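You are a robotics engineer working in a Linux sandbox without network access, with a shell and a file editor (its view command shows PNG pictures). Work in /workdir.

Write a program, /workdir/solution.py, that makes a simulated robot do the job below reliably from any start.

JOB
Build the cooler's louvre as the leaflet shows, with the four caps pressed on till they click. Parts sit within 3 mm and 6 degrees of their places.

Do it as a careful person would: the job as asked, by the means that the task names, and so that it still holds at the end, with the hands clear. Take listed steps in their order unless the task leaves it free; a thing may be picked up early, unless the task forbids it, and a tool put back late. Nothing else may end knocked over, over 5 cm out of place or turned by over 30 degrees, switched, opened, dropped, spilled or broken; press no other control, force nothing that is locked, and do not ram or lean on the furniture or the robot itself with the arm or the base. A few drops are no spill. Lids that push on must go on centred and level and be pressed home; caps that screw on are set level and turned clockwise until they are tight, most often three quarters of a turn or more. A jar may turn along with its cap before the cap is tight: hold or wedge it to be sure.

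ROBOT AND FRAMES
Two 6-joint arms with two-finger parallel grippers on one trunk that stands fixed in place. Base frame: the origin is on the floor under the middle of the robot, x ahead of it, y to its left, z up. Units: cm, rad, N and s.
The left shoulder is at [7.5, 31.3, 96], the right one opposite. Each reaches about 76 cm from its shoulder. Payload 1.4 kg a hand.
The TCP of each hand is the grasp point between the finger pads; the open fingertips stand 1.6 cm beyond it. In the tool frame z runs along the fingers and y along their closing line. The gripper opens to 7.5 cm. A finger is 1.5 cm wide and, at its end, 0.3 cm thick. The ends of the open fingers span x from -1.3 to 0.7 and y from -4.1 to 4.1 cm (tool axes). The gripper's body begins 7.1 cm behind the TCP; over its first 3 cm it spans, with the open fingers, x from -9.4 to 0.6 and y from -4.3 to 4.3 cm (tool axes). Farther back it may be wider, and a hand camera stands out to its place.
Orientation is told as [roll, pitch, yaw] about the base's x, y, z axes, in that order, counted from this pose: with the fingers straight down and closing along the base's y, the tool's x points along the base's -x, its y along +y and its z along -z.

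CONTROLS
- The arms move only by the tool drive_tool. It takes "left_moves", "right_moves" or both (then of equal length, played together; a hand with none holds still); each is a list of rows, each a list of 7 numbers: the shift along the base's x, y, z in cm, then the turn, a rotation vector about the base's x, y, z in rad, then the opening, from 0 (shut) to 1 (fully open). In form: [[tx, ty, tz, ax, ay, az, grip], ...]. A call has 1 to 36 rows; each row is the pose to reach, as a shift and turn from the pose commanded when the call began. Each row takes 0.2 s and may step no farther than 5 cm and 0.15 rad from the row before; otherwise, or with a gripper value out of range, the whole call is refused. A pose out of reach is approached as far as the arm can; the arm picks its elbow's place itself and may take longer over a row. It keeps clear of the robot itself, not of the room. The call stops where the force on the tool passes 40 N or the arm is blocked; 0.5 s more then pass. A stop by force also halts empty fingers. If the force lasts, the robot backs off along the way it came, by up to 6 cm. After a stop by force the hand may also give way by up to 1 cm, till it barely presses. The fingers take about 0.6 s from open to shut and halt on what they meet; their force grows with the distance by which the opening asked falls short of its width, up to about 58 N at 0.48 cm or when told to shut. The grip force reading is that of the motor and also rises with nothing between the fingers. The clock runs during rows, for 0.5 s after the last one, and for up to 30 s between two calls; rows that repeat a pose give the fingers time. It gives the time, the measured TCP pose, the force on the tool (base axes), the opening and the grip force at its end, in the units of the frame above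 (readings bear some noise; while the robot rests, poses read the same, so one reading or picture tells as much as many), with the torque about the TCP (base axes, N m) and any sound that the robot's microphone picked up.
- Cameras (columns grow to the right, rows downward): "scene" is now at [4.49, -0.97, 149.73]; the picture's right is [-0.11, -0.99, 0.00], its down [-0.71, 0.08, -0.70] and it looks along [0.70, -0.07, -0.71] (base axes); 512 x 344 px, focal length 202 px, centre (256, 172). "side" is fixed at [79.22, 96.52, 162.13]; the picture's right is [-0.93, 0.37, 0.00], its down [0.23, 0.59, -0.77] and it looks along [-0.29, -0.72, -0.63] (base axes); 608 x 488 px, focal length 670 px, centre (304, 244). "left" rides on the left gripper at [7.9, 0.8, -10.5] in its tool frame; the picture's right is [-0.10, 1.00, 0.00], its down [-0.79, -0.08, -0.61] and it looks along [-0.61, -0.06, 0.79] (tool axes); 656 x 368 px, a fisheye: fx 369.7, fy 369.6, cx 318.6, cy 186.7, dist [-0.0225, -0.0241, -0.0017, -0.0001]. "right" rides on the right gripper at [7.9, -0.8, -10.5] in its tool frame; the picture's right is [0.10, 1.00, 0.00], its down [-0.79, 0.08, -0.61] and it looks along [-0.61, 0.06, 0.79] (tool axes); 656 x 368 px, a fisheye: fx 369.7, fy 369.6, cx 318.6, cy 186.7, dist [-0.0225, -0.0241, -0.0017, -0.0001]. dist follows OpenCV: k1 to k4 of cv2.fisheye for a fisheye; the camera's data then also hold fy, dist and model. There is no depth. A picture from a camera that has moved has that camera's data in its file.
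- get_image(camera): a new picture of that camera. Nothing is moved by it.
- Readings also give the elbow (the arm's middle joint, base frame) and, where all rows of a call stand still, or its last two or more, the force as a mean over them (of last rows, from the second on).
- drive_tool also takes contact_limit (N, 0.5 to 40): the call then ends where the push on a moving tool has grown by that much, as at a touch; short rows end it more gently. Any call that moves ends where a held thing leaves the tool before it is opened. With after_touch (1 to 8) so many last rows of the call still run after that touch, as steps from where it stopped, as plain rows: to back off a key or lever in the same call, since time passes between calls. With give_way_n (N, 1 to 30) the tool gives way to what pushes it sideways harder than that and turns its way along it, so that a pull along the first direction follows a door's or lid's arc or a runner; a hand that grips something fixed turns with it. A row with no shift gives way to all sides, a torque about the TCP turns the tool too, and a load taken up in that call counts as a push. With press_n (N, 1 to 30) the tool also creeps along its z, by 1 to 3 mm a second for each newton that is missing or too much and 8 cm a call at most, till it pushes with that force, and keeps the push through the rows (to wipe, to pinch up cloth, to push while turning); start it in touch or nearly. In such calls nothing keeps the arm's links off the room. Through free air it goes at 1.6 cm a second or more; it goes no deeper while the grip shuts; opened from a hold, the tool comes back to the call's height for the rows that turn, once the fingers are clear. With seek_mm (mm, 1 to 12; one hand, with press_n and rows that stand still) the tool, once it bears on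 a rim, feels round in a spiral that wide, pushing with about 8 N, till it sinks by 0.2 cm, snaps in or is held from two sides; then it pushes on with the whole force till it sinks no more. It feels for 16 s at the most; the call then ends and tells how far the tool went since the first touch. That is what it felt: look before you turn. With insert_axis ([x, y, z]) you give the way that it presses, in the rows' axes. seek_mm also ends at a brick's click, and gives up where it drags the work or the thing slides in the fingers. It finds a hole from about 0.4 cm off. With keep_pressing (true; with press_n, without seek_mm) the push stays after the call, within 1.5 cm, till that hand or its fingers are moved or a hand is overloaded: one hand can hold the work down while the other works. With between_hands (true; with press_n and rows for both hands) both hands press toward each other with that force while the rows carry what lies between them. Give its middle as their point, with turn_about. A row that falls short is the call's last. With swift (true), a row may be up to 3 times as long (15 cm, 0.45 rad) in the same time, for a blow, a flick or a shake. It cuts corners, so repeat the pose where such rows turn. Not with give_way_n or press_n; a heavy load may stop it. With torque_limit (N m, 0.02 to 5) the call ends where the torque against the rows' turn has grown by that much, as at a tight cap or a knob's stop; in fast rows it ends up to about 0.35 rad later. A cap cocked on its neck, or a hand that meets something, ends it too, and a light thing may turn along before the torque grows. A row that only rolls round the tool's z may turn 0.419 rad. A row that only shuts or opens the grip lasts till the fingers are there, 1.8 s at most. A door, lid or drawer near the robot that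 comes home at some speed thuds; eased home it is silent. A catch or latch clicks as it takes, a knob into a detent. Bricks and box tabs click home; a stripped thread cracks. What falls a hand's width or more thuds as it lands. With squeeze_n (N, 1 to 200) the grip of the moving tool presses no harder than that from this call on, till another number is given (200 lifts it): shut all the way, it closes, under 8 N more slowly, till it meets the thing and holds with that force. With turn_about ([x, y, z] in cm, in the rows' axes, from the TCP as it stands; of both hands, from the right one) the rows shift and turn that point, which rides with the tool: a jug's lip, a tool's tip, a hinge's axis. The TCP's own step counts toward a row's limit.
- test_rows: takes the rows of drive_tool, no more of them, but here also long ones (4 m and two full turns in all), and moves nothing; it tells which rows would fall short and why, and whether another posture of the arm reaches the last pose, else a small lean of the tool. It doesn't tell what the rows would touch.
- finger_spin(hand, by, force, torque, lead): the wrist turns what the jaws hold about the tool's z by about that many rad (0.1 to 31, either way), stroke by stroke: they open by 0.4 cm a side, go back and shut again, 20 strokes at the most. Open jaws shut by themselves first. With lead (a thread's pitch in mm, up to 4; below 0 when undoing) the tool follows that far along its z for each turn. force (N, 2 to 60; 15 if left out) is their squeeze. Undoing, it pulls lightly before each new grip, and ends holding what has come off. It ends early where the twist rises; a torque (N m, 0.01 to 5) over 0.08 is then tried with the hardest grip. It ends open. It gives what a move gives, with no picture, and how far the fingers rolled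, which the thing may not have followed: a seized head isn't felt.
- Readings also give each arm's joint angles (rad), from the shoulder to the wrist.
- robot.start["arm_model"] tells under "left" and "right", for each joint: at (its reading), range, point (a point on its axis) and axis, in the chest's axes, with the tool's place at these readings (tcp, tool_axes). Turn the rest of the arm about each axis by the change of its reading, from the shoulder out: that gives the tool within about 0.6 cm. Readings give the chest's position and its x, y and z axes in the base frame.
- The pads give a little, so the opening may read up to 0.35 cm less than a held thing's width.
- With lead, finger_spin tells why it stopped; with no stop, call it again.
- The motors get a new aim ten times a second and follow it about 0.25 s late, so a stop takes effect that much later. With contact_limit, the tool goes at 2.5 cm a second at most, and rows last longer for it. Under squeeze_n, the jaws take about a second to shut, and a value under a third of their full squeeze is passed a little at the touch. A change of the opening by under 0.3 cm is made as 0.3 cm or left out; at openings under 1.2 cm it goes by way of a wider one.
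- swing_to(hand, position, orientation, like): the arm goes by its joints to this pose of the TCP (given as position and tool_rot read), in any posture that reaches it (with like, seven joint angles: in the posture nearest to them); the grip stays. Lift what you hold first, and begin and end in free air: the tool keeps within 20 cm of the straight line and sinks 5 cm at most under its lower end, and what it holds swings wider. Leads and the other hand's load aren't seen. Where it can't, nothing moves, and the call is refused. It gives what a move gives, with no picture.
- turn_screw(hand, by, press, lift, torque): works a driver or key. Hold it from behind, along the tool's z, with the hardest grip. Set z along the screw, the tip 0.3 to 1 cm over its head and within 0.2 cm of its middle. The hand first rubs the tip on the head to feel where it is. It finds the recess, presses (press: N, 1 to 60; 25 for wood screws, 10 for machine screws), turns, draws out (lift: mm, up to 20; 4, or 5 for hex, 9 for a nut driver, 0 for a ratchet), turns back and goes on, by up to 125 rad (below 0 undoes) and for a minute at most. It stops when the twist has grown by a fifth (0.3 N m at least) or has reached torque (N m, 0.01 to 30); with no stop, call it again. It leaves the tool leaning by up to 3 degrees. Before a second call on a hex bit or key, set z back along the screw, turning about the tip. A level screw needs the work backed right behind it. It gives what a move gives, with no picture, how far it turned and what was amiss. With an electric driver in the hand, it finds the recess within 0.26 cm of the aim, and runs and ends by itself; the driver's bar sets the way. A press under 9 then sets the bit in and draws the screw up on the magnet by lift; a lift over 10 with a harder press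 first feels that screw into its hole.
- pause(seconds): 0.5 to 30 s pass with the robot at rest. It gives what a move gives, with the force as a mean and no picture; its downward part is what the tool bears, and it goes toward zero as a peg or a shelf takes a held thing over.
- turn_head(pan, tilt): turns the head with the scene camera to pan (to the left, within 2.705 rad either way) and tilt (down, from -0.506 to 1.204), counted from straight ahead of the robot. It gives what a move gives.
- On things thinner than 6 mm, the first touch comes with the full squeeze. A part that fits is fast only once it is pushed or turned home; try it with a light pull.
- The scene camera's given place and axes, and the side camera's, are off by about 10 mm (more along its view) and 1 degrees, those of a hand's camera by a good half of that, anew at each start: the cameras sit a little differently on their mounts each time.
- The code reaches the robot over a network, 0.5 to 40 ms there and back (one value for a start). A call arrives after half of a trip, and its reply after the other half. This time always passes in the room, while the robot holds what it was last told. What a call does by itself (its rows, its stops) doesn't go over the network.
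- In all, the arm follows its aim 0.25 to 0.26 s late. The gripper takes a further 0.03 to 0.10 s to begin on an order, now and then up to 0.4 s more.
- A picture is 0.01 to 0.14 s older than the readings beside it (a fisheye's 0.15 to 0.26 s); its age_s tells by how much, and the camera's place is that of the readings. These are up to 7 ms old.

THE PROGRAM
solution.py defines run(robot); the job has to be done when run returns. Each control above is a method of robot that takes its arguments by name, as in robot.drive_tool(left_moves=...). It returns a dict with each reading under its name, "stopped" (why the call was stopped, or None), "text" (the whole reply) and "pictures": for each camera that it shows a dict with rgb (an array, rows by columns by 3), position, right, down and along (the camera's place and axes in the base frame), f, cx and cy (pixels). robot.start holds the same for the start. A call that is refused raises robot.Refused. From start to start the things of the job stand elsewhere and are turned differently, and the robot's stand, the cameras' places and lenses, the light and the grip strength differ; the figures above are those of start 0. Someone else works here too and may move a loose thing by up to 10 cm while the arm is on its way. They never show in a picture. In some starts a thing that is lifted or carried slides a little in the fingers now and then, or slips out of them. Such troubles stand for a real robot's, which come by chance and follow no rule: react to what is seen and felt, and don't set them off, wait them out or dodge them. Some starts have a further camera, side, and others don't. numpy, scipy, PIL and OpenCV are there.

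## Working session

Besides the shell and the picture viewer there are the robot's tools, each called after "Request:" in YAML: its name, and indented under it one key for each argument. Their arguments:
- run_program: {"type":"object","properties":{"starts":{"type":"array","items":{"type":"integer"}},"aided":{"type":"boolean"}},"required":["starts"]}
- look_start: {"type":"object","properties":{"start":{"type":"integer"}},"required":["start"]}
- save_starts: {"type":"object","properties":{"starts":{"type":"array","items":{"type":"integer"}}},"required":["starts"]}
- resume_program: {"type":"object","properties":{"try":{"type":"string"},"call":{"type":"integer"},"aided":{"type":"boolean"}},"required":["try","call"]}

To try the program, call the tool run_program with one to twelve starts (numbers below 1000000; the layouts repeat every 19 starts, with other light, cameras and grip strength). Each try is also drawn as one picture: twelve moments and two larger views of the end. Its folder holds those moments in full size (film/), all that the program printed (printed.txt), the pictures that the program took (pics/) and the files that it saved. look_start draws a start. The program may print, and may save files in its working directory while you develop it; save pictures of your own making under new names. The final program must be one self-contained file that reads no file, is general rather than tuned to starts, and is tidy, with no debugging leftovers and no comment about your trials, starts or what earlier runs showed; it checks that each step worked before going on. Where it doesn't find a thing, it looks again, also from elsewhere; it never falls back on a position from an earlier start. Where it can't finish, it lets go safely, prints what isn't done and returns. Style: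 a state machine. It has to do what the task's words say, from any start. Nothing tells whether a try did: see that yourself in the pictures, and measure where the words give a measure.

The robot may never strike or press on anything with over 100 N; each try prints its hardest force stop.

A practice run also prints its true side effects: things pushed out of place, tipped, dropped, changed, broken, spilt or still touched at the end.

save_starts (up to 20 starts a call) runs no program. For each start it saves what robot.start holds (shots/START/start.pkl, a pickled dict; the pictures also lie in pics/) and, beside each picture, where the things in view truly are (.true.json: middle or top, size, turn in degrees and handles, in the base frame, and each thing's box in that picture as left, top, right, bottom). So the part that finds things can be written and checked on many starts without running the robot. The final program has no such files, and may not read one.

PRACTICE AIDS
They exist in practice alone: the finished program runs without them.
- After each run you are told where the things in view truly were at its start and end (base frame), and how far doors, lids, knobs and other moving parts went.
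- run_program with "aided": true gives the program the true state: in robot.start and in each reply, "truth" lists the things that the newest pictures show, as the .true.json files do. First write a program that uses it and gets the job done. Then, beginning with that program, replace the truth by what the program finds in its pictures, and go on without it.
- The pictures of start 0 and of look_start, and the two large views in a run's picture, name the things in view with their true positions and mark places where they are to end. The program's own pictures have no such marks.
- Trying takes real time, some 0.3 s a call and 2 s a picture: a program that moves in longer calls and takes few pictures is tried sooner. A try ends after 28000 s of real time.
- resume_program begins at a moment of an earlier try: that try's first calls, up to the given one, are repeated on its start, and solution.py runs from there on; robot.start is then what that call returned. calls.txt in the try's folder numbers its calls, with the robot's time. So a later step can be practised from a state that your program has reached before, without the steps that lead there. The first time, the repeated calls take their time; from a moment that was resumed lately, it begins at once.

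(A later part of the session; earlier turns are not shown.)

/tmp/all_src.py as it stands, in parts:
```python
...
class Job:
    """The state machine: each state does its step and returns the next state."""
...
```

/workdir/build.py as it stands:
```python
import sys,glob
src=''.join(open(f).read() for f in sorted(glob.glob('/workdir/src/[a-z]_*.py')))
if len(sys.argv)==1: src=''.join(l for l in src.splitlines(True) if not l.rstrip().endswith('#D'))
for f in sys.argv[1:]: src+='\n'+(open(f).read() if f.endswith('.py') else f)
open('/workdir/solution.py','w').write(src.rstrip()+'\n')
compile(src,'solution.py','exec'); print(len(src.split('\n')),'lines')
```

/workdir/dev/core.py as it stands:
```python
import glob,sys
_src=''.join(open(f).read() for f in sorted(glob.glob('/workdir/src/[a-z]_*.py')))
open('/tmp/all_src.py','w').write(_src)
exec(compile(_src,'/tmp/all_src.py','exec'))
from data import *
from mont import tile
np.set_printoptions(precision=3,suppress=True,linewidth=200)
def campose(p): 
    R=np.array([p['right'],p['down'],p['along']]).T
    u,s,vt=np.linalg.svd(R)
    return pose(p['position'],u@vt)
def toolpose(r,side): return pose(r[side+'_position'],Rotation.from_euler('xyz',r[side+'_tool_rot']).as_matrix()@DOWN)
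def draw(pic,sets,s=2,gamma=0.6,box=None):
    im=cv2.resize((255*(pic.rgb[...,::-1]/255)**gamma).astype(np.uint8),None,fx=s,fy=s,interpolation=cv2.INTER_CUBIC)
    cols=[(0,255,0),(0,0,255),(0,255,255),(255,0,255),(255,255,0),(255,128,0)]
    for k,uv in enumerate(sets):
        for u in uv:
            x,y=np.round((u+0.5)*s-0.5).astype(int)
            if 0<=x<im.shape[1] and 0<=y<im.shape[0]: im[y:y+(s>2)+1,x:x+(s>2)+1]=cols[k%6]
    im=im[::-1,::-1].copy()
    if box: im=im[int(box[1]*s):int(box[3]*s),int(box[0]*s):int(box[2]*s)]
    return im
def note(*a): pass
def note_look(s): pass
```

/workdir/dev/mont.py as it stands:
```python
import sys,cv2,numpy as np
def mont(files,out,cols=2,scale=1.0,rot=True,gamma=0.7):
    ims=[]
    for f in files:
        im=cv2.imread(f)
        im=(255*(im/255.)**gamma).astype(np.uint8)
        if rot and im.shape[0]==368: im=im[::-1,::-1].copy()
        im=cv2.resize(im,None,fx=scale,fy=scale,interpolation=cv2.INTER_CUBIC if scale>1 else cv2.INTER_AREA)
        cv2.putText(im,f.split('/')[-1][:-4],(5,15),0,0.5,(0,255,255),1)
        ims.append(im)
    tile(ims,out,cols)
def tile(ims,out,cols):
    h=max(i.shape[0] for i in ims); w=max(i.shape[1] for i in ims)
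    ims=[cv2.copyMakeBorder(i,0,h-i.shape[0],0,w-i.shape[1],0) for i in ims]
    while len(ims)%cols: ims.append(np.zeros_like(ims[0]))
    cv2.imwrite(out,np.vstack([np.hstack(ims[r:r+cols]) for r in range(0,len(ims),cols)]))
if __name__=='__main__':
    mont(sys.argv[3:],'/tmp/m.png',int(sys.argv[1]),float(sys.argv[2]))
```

```bash
cd /workdir && for s in 83 86 87; do echo == $s; grep -v "STATE\|  look" runs/019_start$s/notes.txt | cut -c1-170; done; cat dev/zoom.py
```

```text
== 83
[36] found [8, 2, 1, 4]
[36] MOVE cap right 16.98 lean -30 tilt 47.26 [ 74.34 -44.37] [39.5  8. ] False
[36] THINGS f[55.   -2.93] v[54.27 29.78] k[ 45.93 -36.33] k[ 51.09 -34.81] l[ 37.59 -32.1 ] c[ 65.22 -36.01] c[ 74.34 -44.37] c[ 56.82 -52.08] s[ 48.51 -35.57] c[ 64.77 
[38] take right cap [ 0.36  0.26 -2.76 -0.01  0.02 -0.  ]
[40] home 2 [0.02 0.02 0.16]
[41] take right cap [-0.02 -0.   -0.12 -0.    0.   -0.  ]
[42] down [-0.22 -0.   -0.06  0.    0.01  0.  ] [ 1.9 -0.4  0.7]
[44] shut 0.00 7.70 [-0.24  0.03  0.24  0.01  0.01 -0.  ]
[46] TROUBLE the fingers missed the cap
[46] MOVE cap right 19.62 lean -30 tilt 47.26 [ 74.59 -44.3 ] [39.5  8. ] False
[46] THINGS f[55.   -2.93] v[54.27 29.78] k[ 45.93 -36.33] k[ 51.09 -34.81] l[ 37.59 -32.1 ] c[ 65.22 -36.01] c[ 74.59 -44.3 ] c[ 56.82 -52.08] s[ 48.51 -35.57] c[ 64.77 
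[48] take right cap [-1.2  -0.78 -2.83  0.    0.01  0.  ]
[49] home 1 [0.05 0.01 0.03]
[50] take right cap [ 0.01 -0.15  0.    0.   -0.   -0.  ]
[51] down [-0.21 -0.02  0.04  0.    0.   -0.  ] [-1.7  1.   2. ]
[53] shut 0.00 0.00 [-0.39  0.05  0.07  0.01  0.02 -0.  ]
[55] TROUBLE the fingers missed the cap
[55] MOVE cap right 15.36 lean -25 tilt 50.23 [ 73.9  -44.84] [39.5  8. ] False
[55] THINGS f[55.   -2.93] v[54.27 29.78] k[ 45.93 -36.33] k[ 51.09 -34.81] l[ 37.59 -32.1 ] c[ 65.22 -36.01] c[ 73.9  -44.84] c[ 56.82 -52.08] s[ 48.51 -35.57] c[ 64.77 
[57] take right cap [-0.37 -0.86 -2.28 -0.    0.   -0.  ]
[58] home 1 [0.02 0.03 0.04]
[59] take right cap [ 0.04 -0.01  0.02 -0.   -0.    0.  ]
[60] down [-0.21  0.06 -0.06  0.    0.01  0.  ] [ 2.1 -0.7 -0.3]
[62] shut 1.48 27.80 [-0.44  0.14 -0.13  0.01  0.03 -0.  ]
[69] home 2 [0.06 0.   0.  ]
[71] line cap [-0.08 -0.1  -0.09  0.01 -0.    0.02] [0.1 0.7 0.1]
[72] lower 0.46 [-0.15 -0.04  0.25 -0.    0.01  0.01] [-0.2 -1.8  1.6]
[73] STOP right stopped in row 3 (right hand): the held thing left the tool; the commanded pose is now the measured one time_s: 181.7
left_position: [30.69, 17.44, 88.14]
left_tool_rot: [0.058, -0.674, -0.791]
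left_wrist_force: [0.4, 0.0, -0.2]
left_torque: [0.02, -0.01
[73] lower 0.00 [ 0.26 -0.03  0.13 -0.   -0.01  0.  ] [-0.5 -1.3  0.5]
[73] TROUBLE the cap slipped out of the fingers
[92] found [8, 2, 1, 4]
[92] MOVE vane left 5.78 lean 0 tilt 50.00 [52.99 22.9 ] [ 54.27 -12.7 ] True
[92] THINGS f[55.   -2.93] v[54.27 29.78] k[ 45.93 -36.33] k[ 51.09 -34.81] l[ 37.59 -32.1 ] c[ 65.22 -36.01] c[ 56.82 -52.08] s[ 48.51 -35.57] c[ 64.77 -14.33] c[38.52  
[92] cpu 54.69
== 86
[18] found [8, 2, 1, 4]
[18] MOVE cap right 19.60 lean 30 tilt 43.03 [72.67 -5.29] [41.  8.] False
[18] THINGS f[56.66 -8.47] v[51.03 22.86] k[ 61.38 -41.18] k[ 66.72 -42.11] l[ 43.06 -34.12] c[ 54.9  -37.73] c[72.67 -5.29] c[ 37.92 -29.14] c[ 43.8  -52.08] s[ 64.05 -4
[24] take right cap [ 0.27  1.32 -1.94  0.01 -0.    0.02]
[32] home 8 [0.17 0.11 0.15]
[33] take right cap [0.27 0.79 0.29 0.01 0.03 0.01]
[41] home 8 [0.75 0.27 0.6 ]
[42] take right cap [ 0.81  0.27 -0.51 -0.01 -0.01  0.  ]
[50] home 8 [0.7  0.12 0.19]
[51] take right cap [ 0.72  0.35 -0.2   0.    0.01  0.  ]
[59] home 8 [1.1  0.49 0.4 ]
[60] take right cap [ 1.02  0.35  0.32  0.01  0.   -0.  ]
[68] home 8 [1.08 0.35 0.37]
[69] take right cap [ 1.1   0.34  0.31  0.   -0.01  0.01]
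[77] home 8 [1.23 0.37 0.59]
[78] take right cap [ 1.24  0.4   0.29  0.   -0.01 -0.  ]
[86] home 8 [1.12 0.31 0.13]
[86] TROUBLE the fingers can't get at the cap
[86] MOVE vane right 1.75 lean 0 tilt 45.00 [54.96 13.88] [ 56.3  -18.26] True
[86] THINGS f[56.66 -8.47] v[51.03 22.86] k[ 61.38 -41.18] k[ 66.72 -42.11] l[ 43.06 -34.12] c[ 54.9  -37.73] c[72.71 -5.32] c[ 37.92 -29.14] c[ 43.8  -52.08] s[ 64.05 -4
[88] cpu 24.08
== 87
[18] found [8, 2, 1, 4]
[18] MOVE cap right 24.72 lean 35 tilt 34.68 [70.5  -5.96] [38. 12.] False
[18] THINGS f[54.63  1.74] v[51.7  33.56] k[ 58.08 -33.77] k[ 52.63 -33.99] l[ 43.28 -25.17] c[ 66.52 -31.77] c[ 60.14 -15.94] c[70.5  -5.96] c[41.37  4.22] s[ 55.35 -33.
[24] take right cap [ 0.16  0.53 -2.13  0.01  0.    0.01]
[32] home 8 [0.19 0.02 0.43]
[33] take right cap [ 0.22  0.01 -0.44 -0.01  0.02 -0.  ]
[41] home 8 [0.5  0.09 0.03]
[42] take right cap [ 0.46  0.12 -0.1  -0.    0.   -0.  ]
[50] home 8 [0.55 0.14 0.42]
[51] take right cap [ 0.5   0.05  0.51 -0.   -0.   -0.01]
[59] home 8 [0.4  0.16 0.33]
[60] take right cap [ 0.41  0.11  0.3   0.   -0.   -0.  ]
[68] home 8 [0.24 0.11 0.07]
[69] take right cap [ 0.31  0.16  0.16  0.   -0.   -0.  ]
[77] home 8 [0.19 0.04 0.16]
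[78] take right cap [ 0.04  0.   -0.38 -0.    0.   -0.  ]
[79] down [ 0.03 -0.08  0.01 -0.    0.02 -0.  ] [-1.  -0.4  2.8]
[82] shut 0.00 0.00 [0.21 0.02 0.57 0.   0.01 0.  ]
[84] TROUBLE the fingers missed the cap
[84] MOVE vane left 2.25 lean 0 tilt 45.00 [51.63 34.95] [55.05 -8.06] True
[84] THINGS f[54.63  1.74] v[51.7  33.56] k[ 58.08 -33.77] k[ 52.63 -33.99] l[ 43.28 -25.17] c[ 66.52 -31.77] c[ 60.14 -15.94] c[70.48 -5.96] c[41.37  4.22] s[ 55.35 -33.
[86] cpu 25.50
from off import *
def zoom(seen,pts,half=22,s=7):
    ims=[]
    for v in seen.views:
        for P in pts:
            c=v.picture.project(apply(inv(seen.tool(v)@v.hand.mount),P))
            if not v.picture.inside(c,0): continue
            x0,y0=np.round(c).astype(int)-half
            raw=cv2.copyMakeBorder((255*(v.picture.rgb[...,::-1]/255)**.7).astype(np.uint8),99,99,99,99,0)[y0+99:y0+99+2*half,x0+99:x0+99+2*half]
            a=cv2.resize(raw,None,fx=s,fy=s,interpolation=cv2.INTER_CUBIC); b=a.copy()
            for x in seen.fit.sights:
                if x.used and x.picture is v.picture:
                    for u in x.pixels(x.outline(seen.fit.sights,5000)[0]):
                        i,j=np.round((u-[x0,y0]+.5)*s-.5).astype(int)
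                        if 0<=i<len(a) and 0<=j<len(a): b[j:j+2,i:i+2]=(0,255,0) if x.key[1] is seen.world.frame else (0,0,255)
            ims.append(np.vstack([a[::-1,::-1],b[::-1,::-1]]))
    return ims
if __name__=='__main__':
    ims=[]
    for n in sys.argv[2:]:
        W,V,loose=snapshot(sys.argv[1],int(n)); t=list(loose)[0]; seen=Observation(W,V,loose); T=seen.pose(t)
        print(n,step_of(inv(W.frame.T)@T))
        pts={STRIP:[(-12.2,0,0),(12.2,0,0)],VANE:[(0,-6.6,1),(0,6.6,1)],LINK_BAR:[(-9.8,0,0),(9.8,0,0)],CAP:[(0,0,0)]}[t.kind]
        ims+=zoom(seen,apply(T,pts))
    tile(ims,'/tmp/m.png',4)
```

```bash
cd /workdir && ls runs/019_start86 runs/019_start86/pics runs/019_start86/film; cat runs/019_start86/printed.txt; sed -n 15,40p runs/019_start86/calls.txt | cut -c1-150; cat dev/off.py
```

```text
runs/019_start86:
calls.txt
film
film.png
log.pkl
look0022.jpg
look0024.jpg
look0033.jpg
look0042.jpg
look0051.jpg
look0060.jpg
look0069.jpg
look0078.jpg
notes.txt
pics
printed.txt
snaps.pkl
solution.py

runs/019_start86/film:
00_0s.png
01_20s.png
02_33s.png
03_71s.png
04_91s.png
05_105s.png
06_126s.png
07_143s.png
08_173s.png
09_207s.png
10_235s.png
11_270s.png

runs/019_start86/pics:
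000_left.json
000_left.png
000_right.json
000_right.png
000_scene.json
000_scene.png
000_side.json
000_side.png
002_left.json
002_left.png
005_left.json
005_left.png
007_left.json
007_left.png
010_left.json
010_left.png
014_right.json
014_right.png
016_right.json
016_right.png
019_right.json
019_right.png
021_right.json
021_right.png
028_right.json
028_right.png
029_left.json
029_left.png
031_right.json
031_right.png
044_right.json
044_right.png
057_right.json
057_right.png
069_right.json
069_right.png
081_right.json
081_right.png
092_right.json
092_right.png
103_right.json
103_right.png
Trying again: the fingers can't get at the cap.
Not done: 8 x vane, 1 x link bar, 2 x keeper strip, 4 x cap
15 26.3 s get_image
16 29.2 s drive_tool
17 29.2 s get_image
18 33.2 s drive_tool
19 57.9 s drive_tool
20 63.2 s drive_tool
21 63.2 s get_image
22 63.2 s get_image
23 67.8 s drive_tool
24 67.8 s get_image
25 71.3 s drive_tool
26 74.7 s drive_tool
27 78.0 s drive_tool
28 81.3 s drive_tool
29 84.8 s drive_tool
30 88.1 s drive_tool
31 91.5 s drive_tool
32 94.8 s drive_tool
33 94.8 s get_image
34 98.5 s drive_tool
35 101.9 s drive_tool
36 105.2 s drive_tool
37 108.8 s drive_tool
38 112.4 s drive_tool
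39 115.7 s drive_tool
40 119.0 s drive_tool
"""offline stand-ins"""
from core import *
class FakeRobot:
    def __init__(s,start): s.start=start
def survey_world(s):
    st=pickle.load(open(f'/workdir/shots/{s}/start.pkl','rb')); W=World(FakeRobot(st)); H=dict(zip(('left','right'),W.hands)); views=[]
    for d in load(survey(s)):
        h=H[d['side']]; h.take(d['read']); views.append(View(h,d['pic']))
    for h in W.hands: h.take(st)
    return W,views
def show(obs,s=1.5,**k):
    ims=[]
    for v in obs.views:
        ims.append(draw(v.picture,[x.pixels(x.outline(obs.fit.sights,1500)[0]) for x in obs.fit.sights if x.used and x.picture is v.picture],s=s,**k))
    return ims
def run_world(run,upto=None):
    L=calls(run); W=World(FakeRobot(L[0][2])); H=dict(zip(('left','right'),W.hands)); views=[]
    for name,kw,r in L[1:upto]:
        if name=='drive_tool':
            for side,h in H.items():
                if side+'_moves' in kw: h.take(r)
        if name=='get_image': views.append(View(H[kw['camera']],r['pictures'][kw['camera']]))
    for h in W.hands: h.take(L[0][2])
    return W,views
def ready(s):
    import os
    f=f'/tmp/r{s}.pkl'
    if os.path.exists(f): return pickle.load(open(f,'rb'))
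    if s>18: W,V=run_world(f'../runs/009_start{s}'); V=V[:4]+V[8:12]
    else: W,V=survey_world(s)
    for h in W.hands: h.calibrate([h.first_view]+[v for v in V if v.hand is h][:2])
    for h in W.hands:
        vs=[v for v in V if v.hand is h]
        for v in vs: v.tool=h.pose_at(v.joints)
        find_frame(W,vs)
    anchor(W,V); anchor(W,V)
    tr=truth(s%19); t=tr['louvre frame'][0]; G=level([*t['centre'][:2],t['foot_top_z'][0]],t['yaw']*DEG)
    if G[:3,0]@W.frame.T[:3,0]<0: G=G@HALF_TURN
    G=G@inv(W.frame.T)
    for v in V: v.picture._responses={}; v.picture._likeness={}
    for h in W.hands: h.first_view=None; h.robot=None; h.reply=None
    W.frame.kind=None; pickle.dump((W,V,G,tr),open(f,'wb'))
    return W,V,G,tr
def get(s):
    W,V,G,tr=ready(s); W.frame.kind=FRAME; return W,V,G,tr
_CALLS={}
def snapshot(run,n):
    """the world, views and loose things at a look of a run"""
    run=f'/workdir/runs/{run}'
    if run not in _CALLS: _CALLS[run]=calls(run),pickle.load(open(run+'/snaps.pkl','rb'))
    L,S=_CALLS[run]; s=S[n]; W=World(FakeRobot(L[0][2])); H=dict(zip(('left','right'),W.hands)); W.hands[0].model.x=s['model'].copy()
    for h,d in zip(W.hands,s['hands']): h.__dict__.update(d)
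    K={k.name:k for k in (FRAME,VANE,LINK_BAR,STRIP,CAP,STAND,REST)}; T=[]
    for name,P,side,grip,known,seated in s['things']:
        t=Thing(K[name],P,Place(K[name],P,True) if seated else None); t.hand=H.get(side); t.grip=grip; T.append(t)
        if t.hand: t.hand.load=t
        if known: W.things.append(t)
    W.frame=W.all(FRAME)[0]
    V=[View(H[side],L[n-len(s['views'])+1+k][2]['pictures'][side]) for k,side in enumerate(s['views'])]
    return W,V,{T[i]:sg for i,sg in s['loose']}
def looks(run): return sorted(pickle.load(open(f'/workdir/runs/{run}/snaps.pkl','rb')))
```

View /workdir/runs/019_start86/film.png

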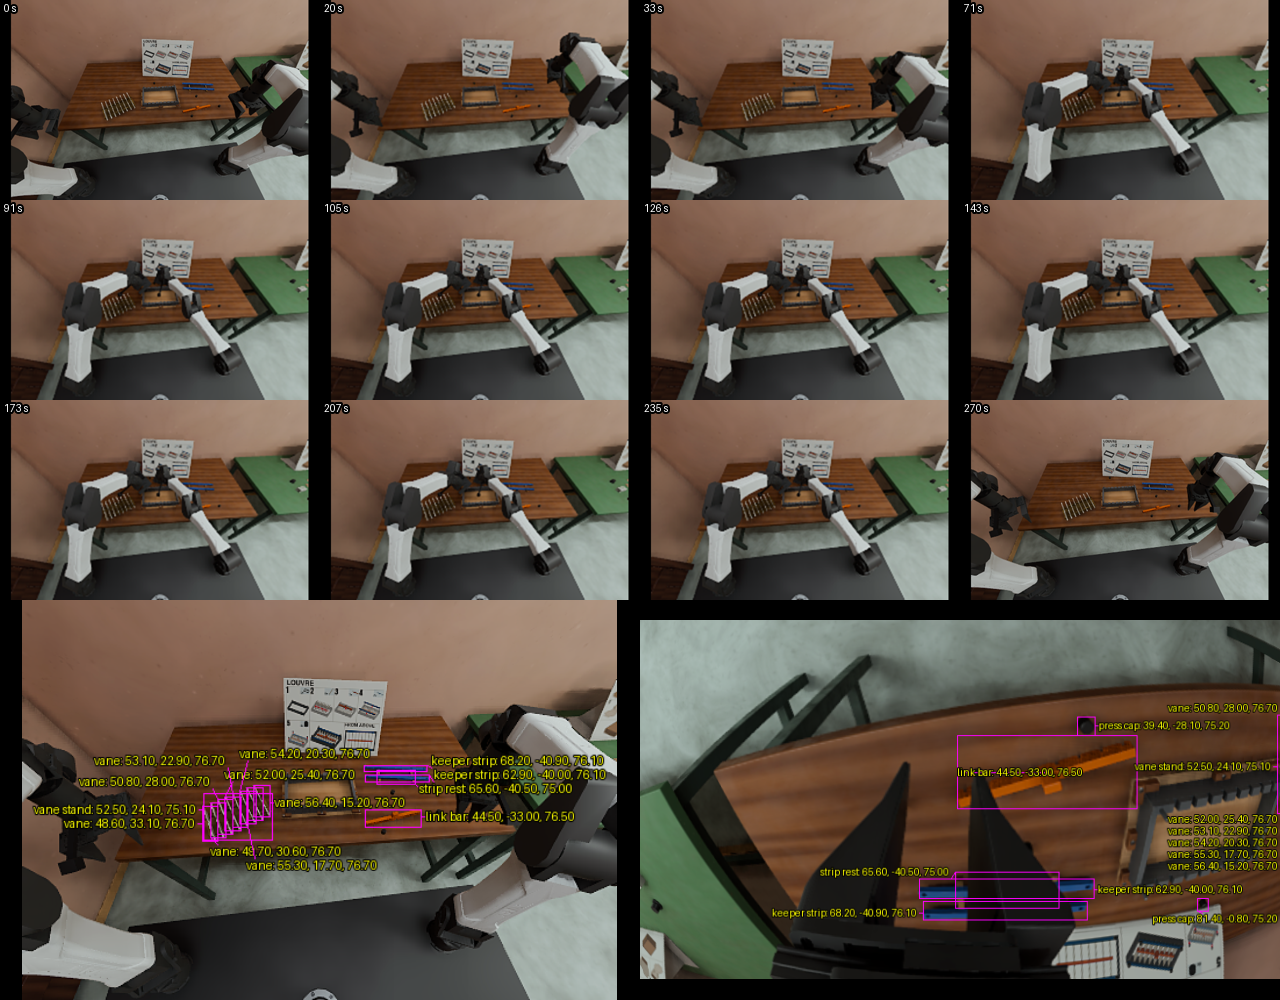

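```bash
cd /workdir && python3 -c "
import cv2,numpy as np
ims=[cv2.imread(f'runs/019_start86/pics/{n}.png')[::-1,::-1] for n in ('028_right','029_left','031_right','044_right')]
cv2.imwrite('/tmp/m.png',np.vstack([np.hstack(ims[:2]),np.hstack(ims[2:])]))"
```

```text
(no output)
```

View /tmp/m.png

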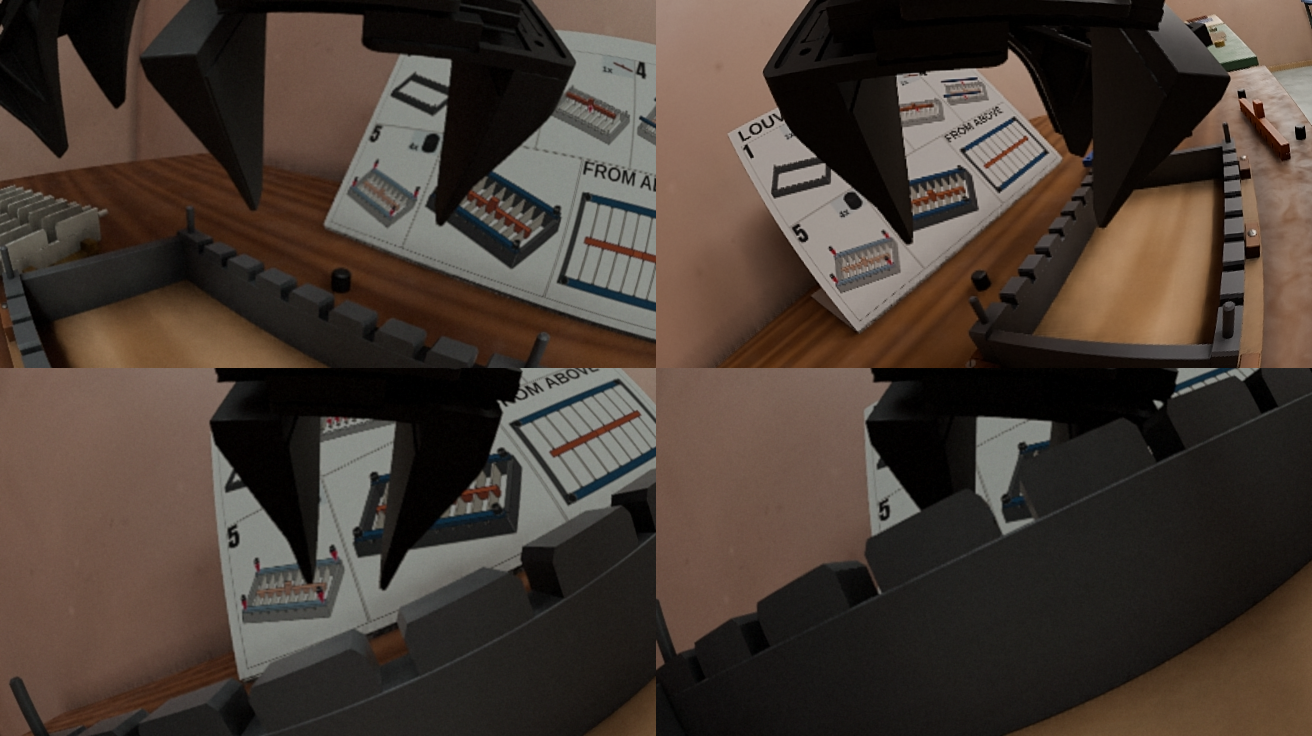

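```bash
cd /workdir && ls runs/019_start77/pics | grep png | sed -n 12,30p | tr '\n' ' '; grep "^\[\(4[5-9]\|5[0-9]\|6[0-2]\)\]" runs/019_start77/notes.txt | cut -c1-200; ls runs/019_start77/*.jpg | head -20 | tr '\n' ' '; python3 -c "
import cv2,numpy as np
ims=[cv2.imread(f'runs/019_start86/film/{n}.png') for n in ('02_33s','03_71s','04_91s','05_105s','06_126s','10_235s','11_270s')]
print(ims[0].shape)
h,w=ims[0].shape[:2]
ims=[cv2.resize(i[int(h*.28):int(h*.52),int(w*.44):int(w*.62)],None,fx=3.5,fy=3.5,interpolation=cv2.INTER_CUBIC) for i in ims]+[]
ims.append(ims[-1]*0)
cv2.imwrite('/tmp/m.png',np.vstack([np.hstack(ims[:4]),np.hstack(ims[4:])]))"
```

```text
021_right.png 026_right.png 031_right.png 034_right.png 041_right.png 042_left.png 046_right.png 047_left.png 050_right.png 051_left.png 055_right.png 056_left.png 060_left.png 061_right.png 064_left.png 067_left.png 070_left.png 071_right.png 077_right.png [48]   look l:F0.79/600 L0.00/0 t0.83/88 r:F0.76/700 L0.00/0 t0.77/96 c0.98 x [ 0.39  0.09  0.13  0.11 -0.    0.01  0.02  0.07 -0.03]
[50]   look l:F0.67/286 L0.00/0 x [-0.07 -0.08 -0.13]
[50] take left cap [-0.01  0.11 -2.87  0.    0.01  0.  ]
[52] home 2 [0.02 0.   0.03]
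[53]   look l:F0.66/363 L0.00/0 x [-0.02  0.05  0.01]
[53] take left cap [-0.02 -0.05  0.04 -0.    0.01  0.01]
[54] down [-0.24  0.07 -0.02  0.01  0.01  0.  ] [-1.2  1.   1.8]
[56]   look l:F0.65/302 L0.00/0 t0.00/0 r:F0.75/700 L0.00/0 t0.70/56 c0.94 x [-0.06  0.03 -0.02 -0.01  0.01 -0.04  0.03 -0.01 -0.01]
[57] shut 0.00 0.00 [-0.25  0.13  0.36  0.01  0.   -0.  ]
[59] TROUBLE the fingers missed the cap
[59] STATE _c
[59] MOVE cap right 10.60 lean 20 tilt 38.96 [65.96  2.61] [38. 12.] False
[59] THINGS f[53.17 11.85] v[45.09 46.05] k[ 64.21 -21.95] k[ 59.09 -23.26] l[ 46.13 -16.25] c[ 72.43 -28.25] c[39.43 -1.97] c[ 39.55 -19.9 ] c[65.96  2.61] s[ 61.65 -22.61]
[59] STATE take
[62]   look r:F0.77/700 L0.00/0 t0.00/0 l:F0.77/601 L0.00/0 t0.42/33 c0.17 x [-0.1  -0.02  0.06  0.13  0.12 -0.02 -2.16  1.07 -0.07]
[62] TROUBLE the cap is not where it was
runs/019_start77/look0020.jpg runs/019_start77/look0024.jpg runs/019_start77/look0026.jpg runs/019_start77/look0032.jpg runs/019_start77/look0036.jpg runs/019_start77/look0040.jpg runs/019_start77/look0044.jpg runs/019_start77/look0048.jpg runs/019_start77/look0050.jpg runs/019_start77/look0053.jpg runs/019_start77/look0056.jpg runs/019_start77/look0062.jpg runs/019_start77/look0085.jpg runs/019_start77/look0108.jpg runs/019_start77/look0131.jpg runs/019_start77/look0133.jpg runs/019_start77/look0136.jpg runs/019_start77/look0143.jpg runs/019_start77/look0146.jpg runs/019_start77/look0150.jpg (400, 640, 3)
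```

View /tmp/m.png

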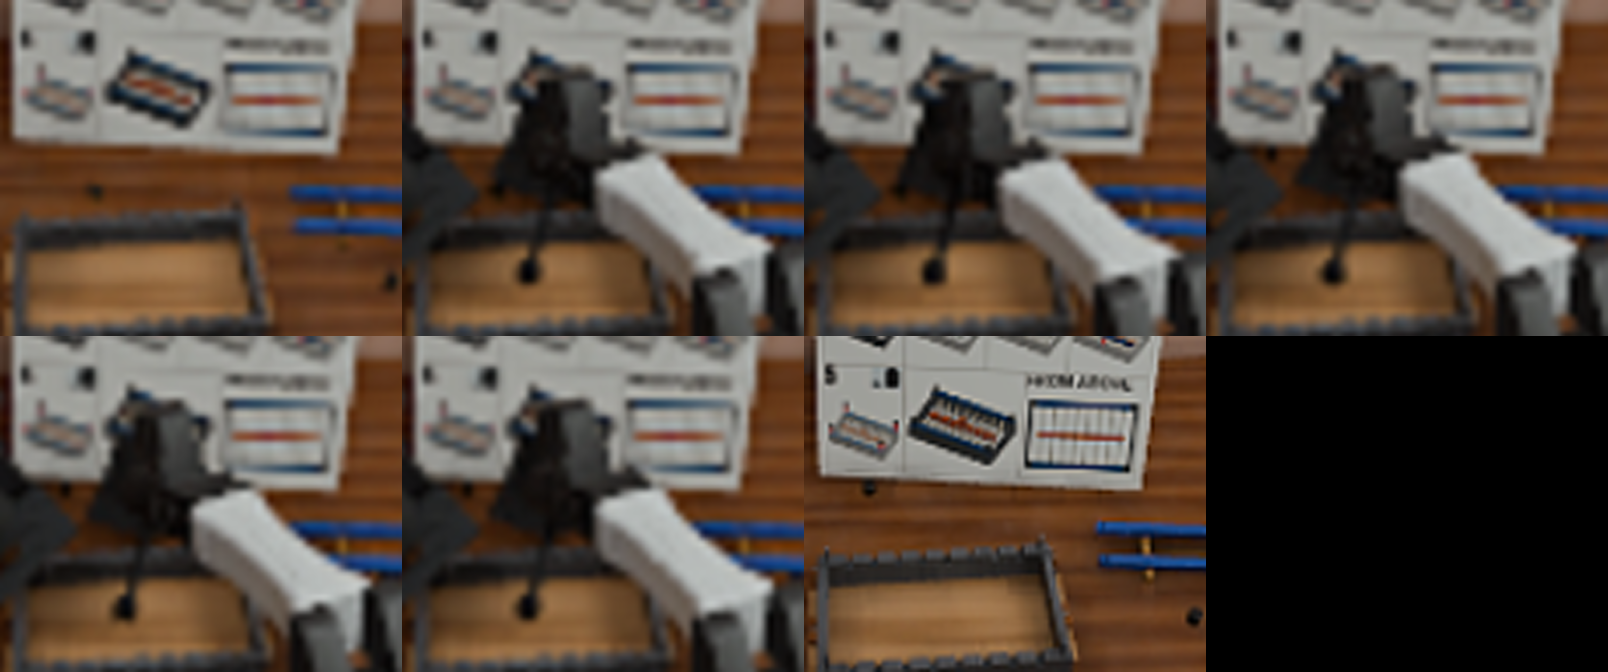

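```bash
cd /workdir && ls keep; cat > dev/x9.py <<'E'

Job.choose=lambda self: None
E
python3 build.py dev/x9.py dev/rec.py; grep -h MOVE runs/019_start80/notes.txt runs/019_start93/notes.txt; cat dev/core.py | head -40; cat dev/par.sh; cat dev/sub.py
```

```text
L1.pkl
L10.pkl
L11.pkl
L17.pkl
L4.pkl
L6.pkl
2022 lines
[18] MOVE cap left 2.67 lean 0 tilt 48.00 [65.35 -2.66] [36.5 -4. ] False
[45] MOVE vane left 0.74 lean 0 tilt 30.00 [52.1  21.64] [51.28 -7.82] True
[18] MOVE cap right 3.78 lean 0 tilt 54.00 [72.58 -4.05] [41. 10.] False
[56] MOVE cap right 6.67 lean 0 tilt 54.00 [ 76.28 -13.68] [ 42.5 -10. ] False
[87] MOVE vane left 4.17 lean 0 tilt 50.00 [47.9  30.08] [58.8  -9.84] True
import glob,sys
_src=''.join(open(f).read() for f in sorted(glob.glob('/workdir/src/[a-z]_*.py')))
open('/tmp/all_src.py','w').write(_src)
exec(compile(_src,'/tmp/all_src.py','exec'))
from data import *
from mont import tile
np.set_printoptions(precision=3,suppress=True,linewidth=200)
def campose(p): 
    R=np.array([p['right'],p['down'],p['along']]).T
    u,s,vt=np.linalg.svd(R)
    return pose(p['position'],u@vt)
def toolpose(r,side): return pose(r[side+'_position'],Rotation.from_euler('xyz',r[side+'_tool_rot']).as_matrix()@DOWN)
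def draw(pic,sets,s=2,gamma=0.6,box=None):
    im=cv2.resize((255*(pic.rgb[...,::-1]/255)**gamma).astype(np.uint8),None,fx=s,fy=s,interpolation=cv2.INTER_CUBIC)
    cols=[(0,255,0),(0,0,255),(0,255,255),(255,0,255),(255,255,0),(255,128,0)]
    for k,uv in enumerate(sets):
        for u in uv:
            x,y=np.round((u+0.5)*s-0.5).astype(int)
            if 0<=x<im.shape[1] and 0<=y<im.shape[0]: im[y:y+(s>2)+1,x:x+(s>2)+1]=cols[k%6]
    im=im[::-1,::-1].copy()
    if box: im=im[int(box[1]*s):int(box[3]*s),int(box[0]*s):int(box[2]*s)]
    return im
def note(*a): pass
def note_look(s): pass
#!/bin/bash
# par.sh script "args1" "args2"
export OMP_NUM_THREADS=1 OPENBLAS_NUM_THREADS=1
python3 $1 $2 > /tmp/a.txt 2>&1 & sleep 1; python3 $1 $3 > /tmp/b.txt 2>&1; wait; tail -q -n ${4:-15} /tmp/a.txt /tmp/b.txt
def sub(f,a,b,n=1):
    f='/workdir/'+f; s=open(f).read(); assert s.count(a)>=1,(f,a); open(f,'w').write(s.replace(a,b) if n==0 else s.replace(a,b,n))
def cut(f,a,b,new):
    """replaces from a up to (not including) b"""
    f='/workdir/'+f; s=open(f).read(); i=s.index(a); j=s.index(b,i+1) if b else len(s); open(f,'w').write(s[:i]+new+s[j:])
```

Request:
run_program:
  starts: [76,78,81,89,94,79,85,88]

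```text
start 76: the program ran to its end; ended at 33 s after 18 calls; force stops 0; side effects: none; picture: runs/020_start76/film.png
truly, at the start (base frame, cm): vane middle [46.5, 36.9, 76.0], turned -62.0 degrees; vane middle [47.8, 34.4, 76.0], turned -62.0 degrees; vane middle [49.1, 31.9, 76.0], turned -62.0 degrees; vane middle [50.4, 29.5, 76.0], turned -62.0 degrees; vane middle [51.7, 27.0, 76.0], turned -62.0 degrees; vane middle [53.0, 24.5, 76.0], turned -62.0 degrees; vane middle [54.3, 22.0, 76.0], turned -62.0 degrees; vane middle [55.6, 19.6, 76.0], turned -62.0 degrees; link bar middle [40.4, -37.5, 75.8], turned 104.0 degrees; keeper strip middle [53.1, -31.7, 75.4], turned -98.0 degrees; keeper strip middle [58.5, -32.5, 75.4], turned -98.0 degrees; press cap middle [72.0, -31.8, 74.5], turned -5.0 degrees; press cap middle [44.6, -13.7, 74.5], turned -159.0 degrees; strip rest middle [55.8, -32.1, 74.3], turned -98.0 degrees; vane stand middle [51.1, 28.2, 74.4], turned -62.0 degrees
truly, at the end (base frame, cm): vane middle [46.5, 36.9, 76.0], turned -62.0 degrees; vane middle [47.8, 34.4, 76.0], turned -62.0 degrees; vane middle [49.1, 31.9, 76.0], turned -62.0 degrees; vane middle [50.4, 29.5, 76.0], turned -62.0 degrees; vane middle [51.7, 27.0, 76.0], turned -62.0 degrees; vane middle [53.0, 24.5, 76.0], turned -62.0 degrees; vane middle [54.3, 22.0, 76.0], turned -62.0 degrees; vane middle [55.6, 19.6, 76.0], turned -62.0 degrees; link bar middle [40.4, -37.5, 75.8], turned 104.0 degrees; keeper strip middle [53.1, -31.7, 75.4], turned -98.0 degrees; keeper strip middle [58.5, -32.5, 75.4], turned -98.0 degrees; press cap middle [72.0, -31.8, 74.5], turned -5.0 degrees; press cap middle [44.6, -13.7, 74.5], turned -159.0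 degrees; press cap middle [67.7, -20.5, 74.5], turned 95.0 degrees; press cap middle [64.1, -18.9, 74.5], turned 177.0 degrees; vane stand middle [51.1, 28.2, 74.4], turned -62.0 degrees

start 78: the program ran to its end; ended at 33 s after 18 calls; force stops 0; side effects: none; picture: runs/020_start78/film.png
truly, at the start (base frame, cm): vane middle [55.1, 33.2, 75.7], turned -82.0 degrees; vane middle [55.5, 30.5, 75.7], turned -82.0 degrees; vane middle [55.9, 27.7, 75.7], turned -82.0 degrees; vane middle [56.3, 24.9, 75.7], turned -82.0 degrees; vane middle [56.7, 22.1, 75.7], turned -82.0 degrees; vane middle [57.1, 19.4, 75.7], turned -82.0 degrees; vane middle [57.5, 16.6, 75.7], turned -82.0 degrees; vane middle [57.9, 13.8, 75.7], turned -82.0 degrees; link bar middle [44.1, -29.8, 75.5], turned -96.0 degrees; keeper strip middle [54.7, -40.9, 75.1], turned -90.0 degrees; keeper strip middle [60.1, -40.9, 75.1], turned -90.0 degrees; press cap middle [74.2, -23.7, 74.2], turned -151.0 degrees; press cap middle [49.4, -31.0, 74.2], turned -56.0 degrees; strip rest middle [57.4, -40.9, 74.0], turned -90.0 degrees; vane stand middle [56.5, 23.5, 74.1], turned -82.0 degrees
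truly, at the end (base frame, cm): vane middle [55.1, 33.2, 75.7], turned -82.0 degrees; vane middle [55.5, 30.5, 75.7], turned -82.0 degrees; vane middle [55.9, 27.7, 75.7], turned -82.0 degrees; vane middle [56.3, 24.9, 75.7], turned -82.0 degrees; vane middle [56.7, 22.1, 75.7], turned -82.0 degrees; vane middle [57.1, 19.4, 75.7], turned -82.0 degrees; vane middle [57.5, 16.6, 75.7], turned -82.0 degrees; vane middle [57.9, 13.8, 75.7], turned -82.0 degrees; link bar middle [44.1, -29.8, 75.5], turned -96.0 degrees; keeper strip middle [54.7, -40.9, 75.1], turned -90.0 degrees; keeper strip middle [60.1, -40.9, 75.1], turned -90.0 degrees; press cap middle [74.2, -23.7, 74.2], turned -151.0 degrees; press cap middle [52.2, -21.7, 74.2], turned -174.0 degrees; press cap middle [49.4, -31.0, 74.2], turned -56.0 degrees; press cap middle [69.7, -19.2, 74.2], turned 19.0 degrees; strip rest middle [57.4, -40.9, 74.0], turned -90.0 degrees

start 81: the program ran to its end; ended at 87 s after 36 calls; force stops 0; side effects: none; picture: runs/020_start81/film.png
truly, at the start (base frame, cm): vane middle [27.6, 31.3, 75.4], turned -47.0 degrees; vane middle [29.6, 29.2, 75.4], turned -47.0 degrees; vane middle [31.5, 27.2, 75.4], turned -47.0 degrees; vane middle [33.4, 25.2, 75.4], turned -47.0 degrees; vane middle [35.3, 23.1, 75.4], turned -47.0 degrees; vane middle [37.3, 21.1, 75.4], turned -47.0 degrees; vane middle [39.2, 19.1, 75.4], turned -47.0 degrees; vane middle [41.1, 17.0, 75.4], turned -47.0 degrees; link bar middle [58.7, -40.0, 75.2], turned -47.0 degrees; keeper strip middle [64.9, -30.7, 74.8], turned -47.0 degrees; keeper strip middle [68.8, -27.0, 74.8], turned -47.0 degrees; press cap middle [60.2, -47.8, 73.9], turned 130.0 degrees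; press cap middle [53.2, -40.5, 73.9], turned 78.0 degrees; press cap middle [39.9, -27.1, 73.9], turned -2.0 degrees; vane stand middle [34.4, 24.1, 73.8], turned -47.0 degrees; louvre frame middle [46.0, -6.3, 76.7], turned -51.0 degrees
truly, at the end (base frame, cm): vane middle [27.6, 31.3, 75.4], turned -47.0 degrees; vane middle [29.6, 29.2, 75.4], turned -47.0 degrees; vane middle [31.5, 27.2, 75.4], turned -47.0 degrees; vane middle [33.4, 25.2, 75.4], turned -47.0 degrees; vane middle [35.3, 23.1, 75.4], turned -47.0 degrees; vane middle [37.3, 21.1, 75.4], turned -47.0 degrees; vane middle [39.2, 19.1, 75.4], turned -47.0 degrees; vane middle [41.1, 17.0, 75.4], turned -47.0 degrees; link bar middle [58.7, -40.0, 75.2], turned -47.0 degrees; keeper strip middle [64.9, -30.7, 74.8], turned -47.0 degrees; keeper strip middle [68.8, -27.0, 74.8], turned -47.0 degrees; press cap middle [74.8, -25.1, 73.9], turned -94.0 degrees; press cap middle [53.2, -40.5, 73.9], turned 78.0 degrees; press cap middle [39.9, -27.1, 73.9], turned -2.0 degrees; vane stand middle [34.4, 24.1, 73.8], turned -47.0 degrees; louvre leaflet middle [64.7, 22.9, 86.4], turned -48.0 degrees

start 89: the program ran to its end; ended at 34 s after 18 calls; force stops 0; side effects: none; picture: runs/020_start89/film.png
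truly, at the start (base frame, cm): vane middle [55.3, 45.1, 76.3], turned -85.0 degrees; vane middle [55.6, 42.3, 76.3], turned -85.0 degrees; vane middle [55.9, 39.5, 76.3], turned -85.0 degrees; vane middle [56.1, 36.7, 76.3], turned -85.0 degrees; vane middle [56.4, 33.9, 76.3], turned -85.0 degrees; vane middle [56.7, 31.1, 76.3], turned -85.0 degrees; vane middle [57.0, 28.3, 76.3], turned -85.0 degrees; vane middle [57.2, 25.5, 76.3], turned -85.0 degrees; link bar middle [43.3, -38.6, 76.1], turned -78.0 degrees; keeper strip middle [52.2, -27.0, 75.7], turned -93.0 degrees; keeper strip middle [57.6, -27.2, 75.7], turned -93.0 degrees; press cap middle [38.6, -0.1, 74.8], turned -5.0 degrees; press cap middle [38.9, -8.3, 74.8], turned 101.0 degrees; press cap middle [60.9, -42.6, 74.8], turned -101.0 degrees; strip rest middle [54.9, -27.1, 74.6], turned -93.0 degrees; vane stand middle [56.3, 35.3, 74.7], turned -85.0 degrees
truly, at the end (base frame, cm): vane middle [55.3, 45.1, 76.3], turned -85.0 degrees; vane middle [55.6, 42.3, 76.3], turned -85.0 degrees; vane middle [55.9, 39.5, 76.3], turned -85.0 degrees; vane middle [56.1, 36.7, 76.3], turned -85.0 degrees; vane middle [56.4, 33.9, 76.3], turned -85.0 degrees; vane middle [56.7, 31.1, 76.3], turned -85.0 degrees; vane middle [57.0, 28.3, 76.3], turned -85.0 degrees; vane middle [57.2, 25.5, 76.3], turned -85.0 degrees; link bar middle [43.3, -38.6, 76.1], turned -78.0 degrees; keeper strip middle [52.2, -27.0, 75.7], turned -93.0 degrees; keeper strip middle [57.6, -27.2, 75.7], turned -93.0 degrees; press cap middle [38.6, -0.1, 74.8], turned -5.0 degrees; press cap middle [71.2, 3.5, 74.8], turned 32.0 degrees; press cap middle [38.9, -8.3, 74.8], turned 101.0 degrees; press cap middle [60.9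, -42.6, 74.8], turned -101.0 degrees; vane stand middle [56.3, 35.3, 74.7], turned -85.0 degrees

start 94: the program ran to its end; ended at 33 s after 18 calls; force stops 0; side effects: none; picture: runs/020_start94/film.png
truly, at the start (base frame, cm): vane middle [51.0, 27.4, 77.2], turned -99.0 degrees; vane middle [50.6, 24.7, 77.2], turned -99.0 degrees; vane middle [50.1, 21.9, 77.2], turned -99.0 degrees; vane middle [49.7, 19.1, 77.2], turned -99.0 degrees; vane middle [49.2, 16.4, 77.2], turned -99.0 degrees; vane middle [48.8, 13.6, 77.2], turned -99.0 degrees; vane middle [48.3, 10.8, 77.2], turned -99.0 degrees; vane middle [47.9, 8.1, 77.2], turned -99.0 degrees; link bar middle [41.5, -31.7, 77.0], turned -105.0 degrees; keeper strip middle [52.9, -43.7, 76.6], turned -92.0 degrees; keeper strip middle [58.3, -43.9, 76.6], turned -92.0 degrees; press cap middle [67.1, -38.0, 75.7], turned 118.0 degrees; press cap middle [64.2, -32.8, 75.7], turned -67.0 degrees; vane stand middle [49.5, 17.8, 75.7], turned -99.0 degrees; strip rest middle [55.6, -43.8, 75.5], turned -92.0 degrees
truly, at the end (base frame, cm): vane middle [51.0, 27.4, 77.2], turned -99.0 degrees; vane middle [50.6, 24.7, 77.2], turned -99.0 degrees; vane middle [50.1, 21.9, 77.2], turned -99.0 degrees; vane middle [49.7, 19.1, 77.2], turned -99.0 degrees; vane middle [49.2, 16.4, 77.2], turned -99.0 degrees; vane middle [48.8, 13.6, 77.2], turned -99.0 degrees; vane middle [48.3, 10.8, 77.2], turned -99.0 degrees; vane middle [47.9, 8.1, 77.2], turned -99.0 degrees; link bar middle [41.5, -31.7, 77.0], turned -105.0 degrees; keeper strip middle [52.9, -43.7, 76.6], turned -92.0 degrees; keeper strip middle [58.3, -43.9, 76.6], turned -92.0 degrees; press cap middle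 [49.2, -63.3, 75.7], turned -151.0 degrees; press cap middle [67.1, -38.0, 75.7], turned 118.0 degrees; press cap middle [64.2, -32.8, 75.7], turned -67.0 degrees; strip rest middle [55.6, -43.8, 75.5], turned -92.0 degrees; vane stand middle [49.5, 17.8, 75.7], turned -99.0 degrees

start 79: the program ran to its end; ended at 33 s after 18 calls; force stops 0; side effects: none; picture: runs/020_start79/film.png
truly, at the start (base frame, cm): vane middle [58.4, 26.7, 76.4], turned -127.0 degrees; vane middle [56.8, 24.4, 76.4], turned -127.0 degrees; vane middle [55.1, 22.2, 76.4], turned -127.0 degrees; vane middle [53.4, 19.9, 76.4], turned -127.0 degrees; vane middle [51.8, 17.7, 76.4], turned -127.0 degrees; vane middle [50.1, 15.4, 76.4], turned -127.0 degrees; vane middle [48.4, 13.2, 76.4], turned -127.0 degrees; vane middle [46.8, 10.9, 76.4], turned -127.0 degrees; link bar middle [40.6, -56.8, 76.2], turned 70.0 degrees; keeper strip middle [51.1, -47.7, 75.8], turned -104.0 degrees; keeper strip middle [56.3, -49.0, 75.8], turned -104.0 degrees; press cap middle [45.7, -36.4, 74.9], turned -20.0 degrees; press cap middle [40.4, -13.2, 74.9], turned 58.0 degrees; press cap middle [36.2, -43.5, 74.9], turned -163.0 degrees; press cap middle [64.0, -39.3, 74.9], turned 88.0 degrees; strip rest middle [53.7, -48.4, 74.7], turned -104.0 degrees
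truly, at the end (base frame, cm): vane middle [58.4, 26.7, 76.4], turned -127.0 degrees; vane middle [56.8, 24.4, 76.4], turned -127.0 degrees; vane middle [55.1, 22.2, 76.4], turned -127.0 degrees; vane middle [53.4, 19.9, 76.4], turned -127.0 degrees; vane middle [51.8, 17.7, 76.4], turned -127.0 degrees; vane middle [50.1, 15.4, 76.4], turned -127.0 degrees; vane middle [48.4, 13.2, 76.4], turned -127.0 degrees; vane middle [46.8, 10.9, 76.4], turned -127.0 degrees; link bar middle [40.6, -56.8, 76.2], turned 70.0 degrees; keeper strip middle [51.1, -47.7, 75.8], turned -104.0 degrees; keeper strip middle [56.3, -49.0, 75.8], turned -104.0 degrees; press cap middle [45.7, -36.4, 74.9], turned -20.0 degrees; press cap middle [40.4, -13.2, 74.9], turned 58.0 degrees; press cap middle [36.2, -43.5, 74.9], turned -163.0 degrees; press cap middle [64.0, -39.3, 74.9], turned 88.0 degrees; strip rest middle [53.7, -48.4, 74.7], turned -104.0 degrees

start 85: the program ran to its end; ended at 34 s after 18 calls; force stops 0; side effects: none; picture: runs/020_start85/film.png
truly, at the start (base frame, cm): vane middle [51.6, 50.7, 75.8], turned -89.0 degrees; vane middle [51.7, 47.9, 75.8], turned -89.0 degrees; vane middle [51.7, 45.1, 75.8], turned -89.0 degrees; vane middle [51.8, 42.3, 75.8], turned -89.0 degrees; vane middle [51.8, 39.5, 75.8], turned -89.0 degrees; vane middle [51.8, 36.7, 75.8], turned -89.0 degrees; vane middle [51.9, 33.9, 75.8], turned -89.0 degrees; vane middle [51.9, 31.1, 75.8], turned -89.0 degrees; link bar middle [40.3, -22.4, 75.6], turned -76.0 degrees; keeper strip middle [51.0, -27.3, 75.2], turned -86.0 degrees; keeper strip middle [56.3, -26.9, 75.2], turned -86.0 degrees; press cap middle [42.0, 6.9, 74.3], turned 93.0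 degrees; press cap middle [66.0, -38.3, 74.3], turned -68.0 degrees; press cap middle [65.5, -23.7, 74.3], turned -140.0 degrees; press cap middle [40.2, -37.7, 74.3], turned -91.0 degrees; strip rest middle [53.6, -27.1, 74.1], turned -86.0 degrees
truly, at the end (base frame, cm): vane middle [51.6, 50.7, 75.8], turned -89.0 degrees; vane middle [51.7, 47.9, 75.8], turned -89.0 degrees; vane middle [51.7, 45.1, 75.8], turned -89.0 degrees; vane middle [51.8, 42.3, 75.8], turned -89.0 degrees; vane middle [51.8, 39.5, 75.8], turned -89.0 degrees; vane middle [51.8, 36.7, 75.8], turned -89.0 degrees; vane middle [51.9, 33.9, 75.8], turned -89.0 degrees; vane middle [51.9, 31.1, 75.8], turned -89.0 degrees; link bar middle [40.3, -22.4, 75.6], turned -76.0 degrees; keeper strip middle [51.0, -27.3, 75.2], turned -86.0 degrees; keeper strip middle [56.3, -26.9, 75.2], turned -86.0 degrees; press cap middle [42.0, 6.9, 74.3], turned 93.0 degrees; press cap middle [66.0, -38.3, 74.3], turned -68.0 degrees; press cap middle [65.5, -23.7, 74.3], turned -140.0 degrees; press cap middle [40.2, -37.7, 74.3], turned -91.0 degrees; vane stand middle [51.8, 40.9, 74.2], turned -89.0 degrees

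start 88: the program ran to its end; ended at 33 s after 18 calls; force stops 0; side effects: none; picture: runs/020_start88/film.png
truly, at the start (base frame, cm): vane middle [55.5, 42.6, 76.7], turned -93.0 degrees; vane middle [55.4, 39.8, 76.7], turned -93.0 degrees; vane middle [55.2, 37.0, 76.7], turned -93.0 degrees; vane middle [55.1, 34.2, 76.7], turned -93.0 degrees; vane middle [54.9, 31.4, 76.7], turned -93.0 degrees; vane middle [54.8, 28.6, 76.7], turned -93.0 degrees; vane middle [54.6, 25.8, 76.7], turned -93.0 degrees; vane middle [54.5, 23.0, 76.7], turned -93.0 degrees; link bar middle [40.3, -37.8, 76.5], turned -94.0 degrees; keeper strip middle [46.8, -37.3, 76.1], turned -105.0 degrees; keeper strip middle [52.1, -38.7, 76.1], turned -105.0 degrees; press cap middle [68.5, -19.9, 75.2], turned -128.0 degrees; press cap middle [47.9, -20.3, 75.2], turned 39.0 degrees; press cap middle [60.3, -51.7, 75.2], turned 154.0 degrees; strip rest middle [49.5, -38.0, 75.0], turned -105.0 degrees; vane stand middle [55.0, 32.8, 75.2], turned -93.0 degrees
truly, at the end (base frame, cm): vane middle [55.5, 42.6, 76.7], turned -93.0 degrees; vane middle [55.4, 39.8, 76.7], turned -93.0 degrees; vane middle [55.2, 37.0, 76.7], turned -93.0 degrees; vane middle [55.1, 34.2, 76.7], turned -93.0 degrees; vane middle [54.9, 31.4, 76.7], turned -93.0 degrees; vane middle [54.8, 28.6, 76.7], turned -93.0 degrees; vane middle [54.6, 25.8, 76.7], turned -93.0 degrees; vane middle [54.5, 23.0, 76.7], turned -93.0 degrees; link bar middle [40.3, -37.8, 76.5], turned -94.0 degrees; keeper strip middle [46.8, -37.3, 76.1], turned -105.0 degrees; keeper strip middle [52.1, -38.7, 76.1], turned -105.0 degrees; press cap middle [68.5, -19.9, 75.2], turned -128.0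 degrees; press cap middle [47.9, -20.3, 75.2], turned 39.0 degrees; press cap middle [65.3, -15.0, 75.2], turned -144.0 degrees; press cap middle [60.3, -51.7, 75.2], turned 154.0 degrees; strip rest middle [49.5, -38.0, 75.0], turned -105.0 degrees
```

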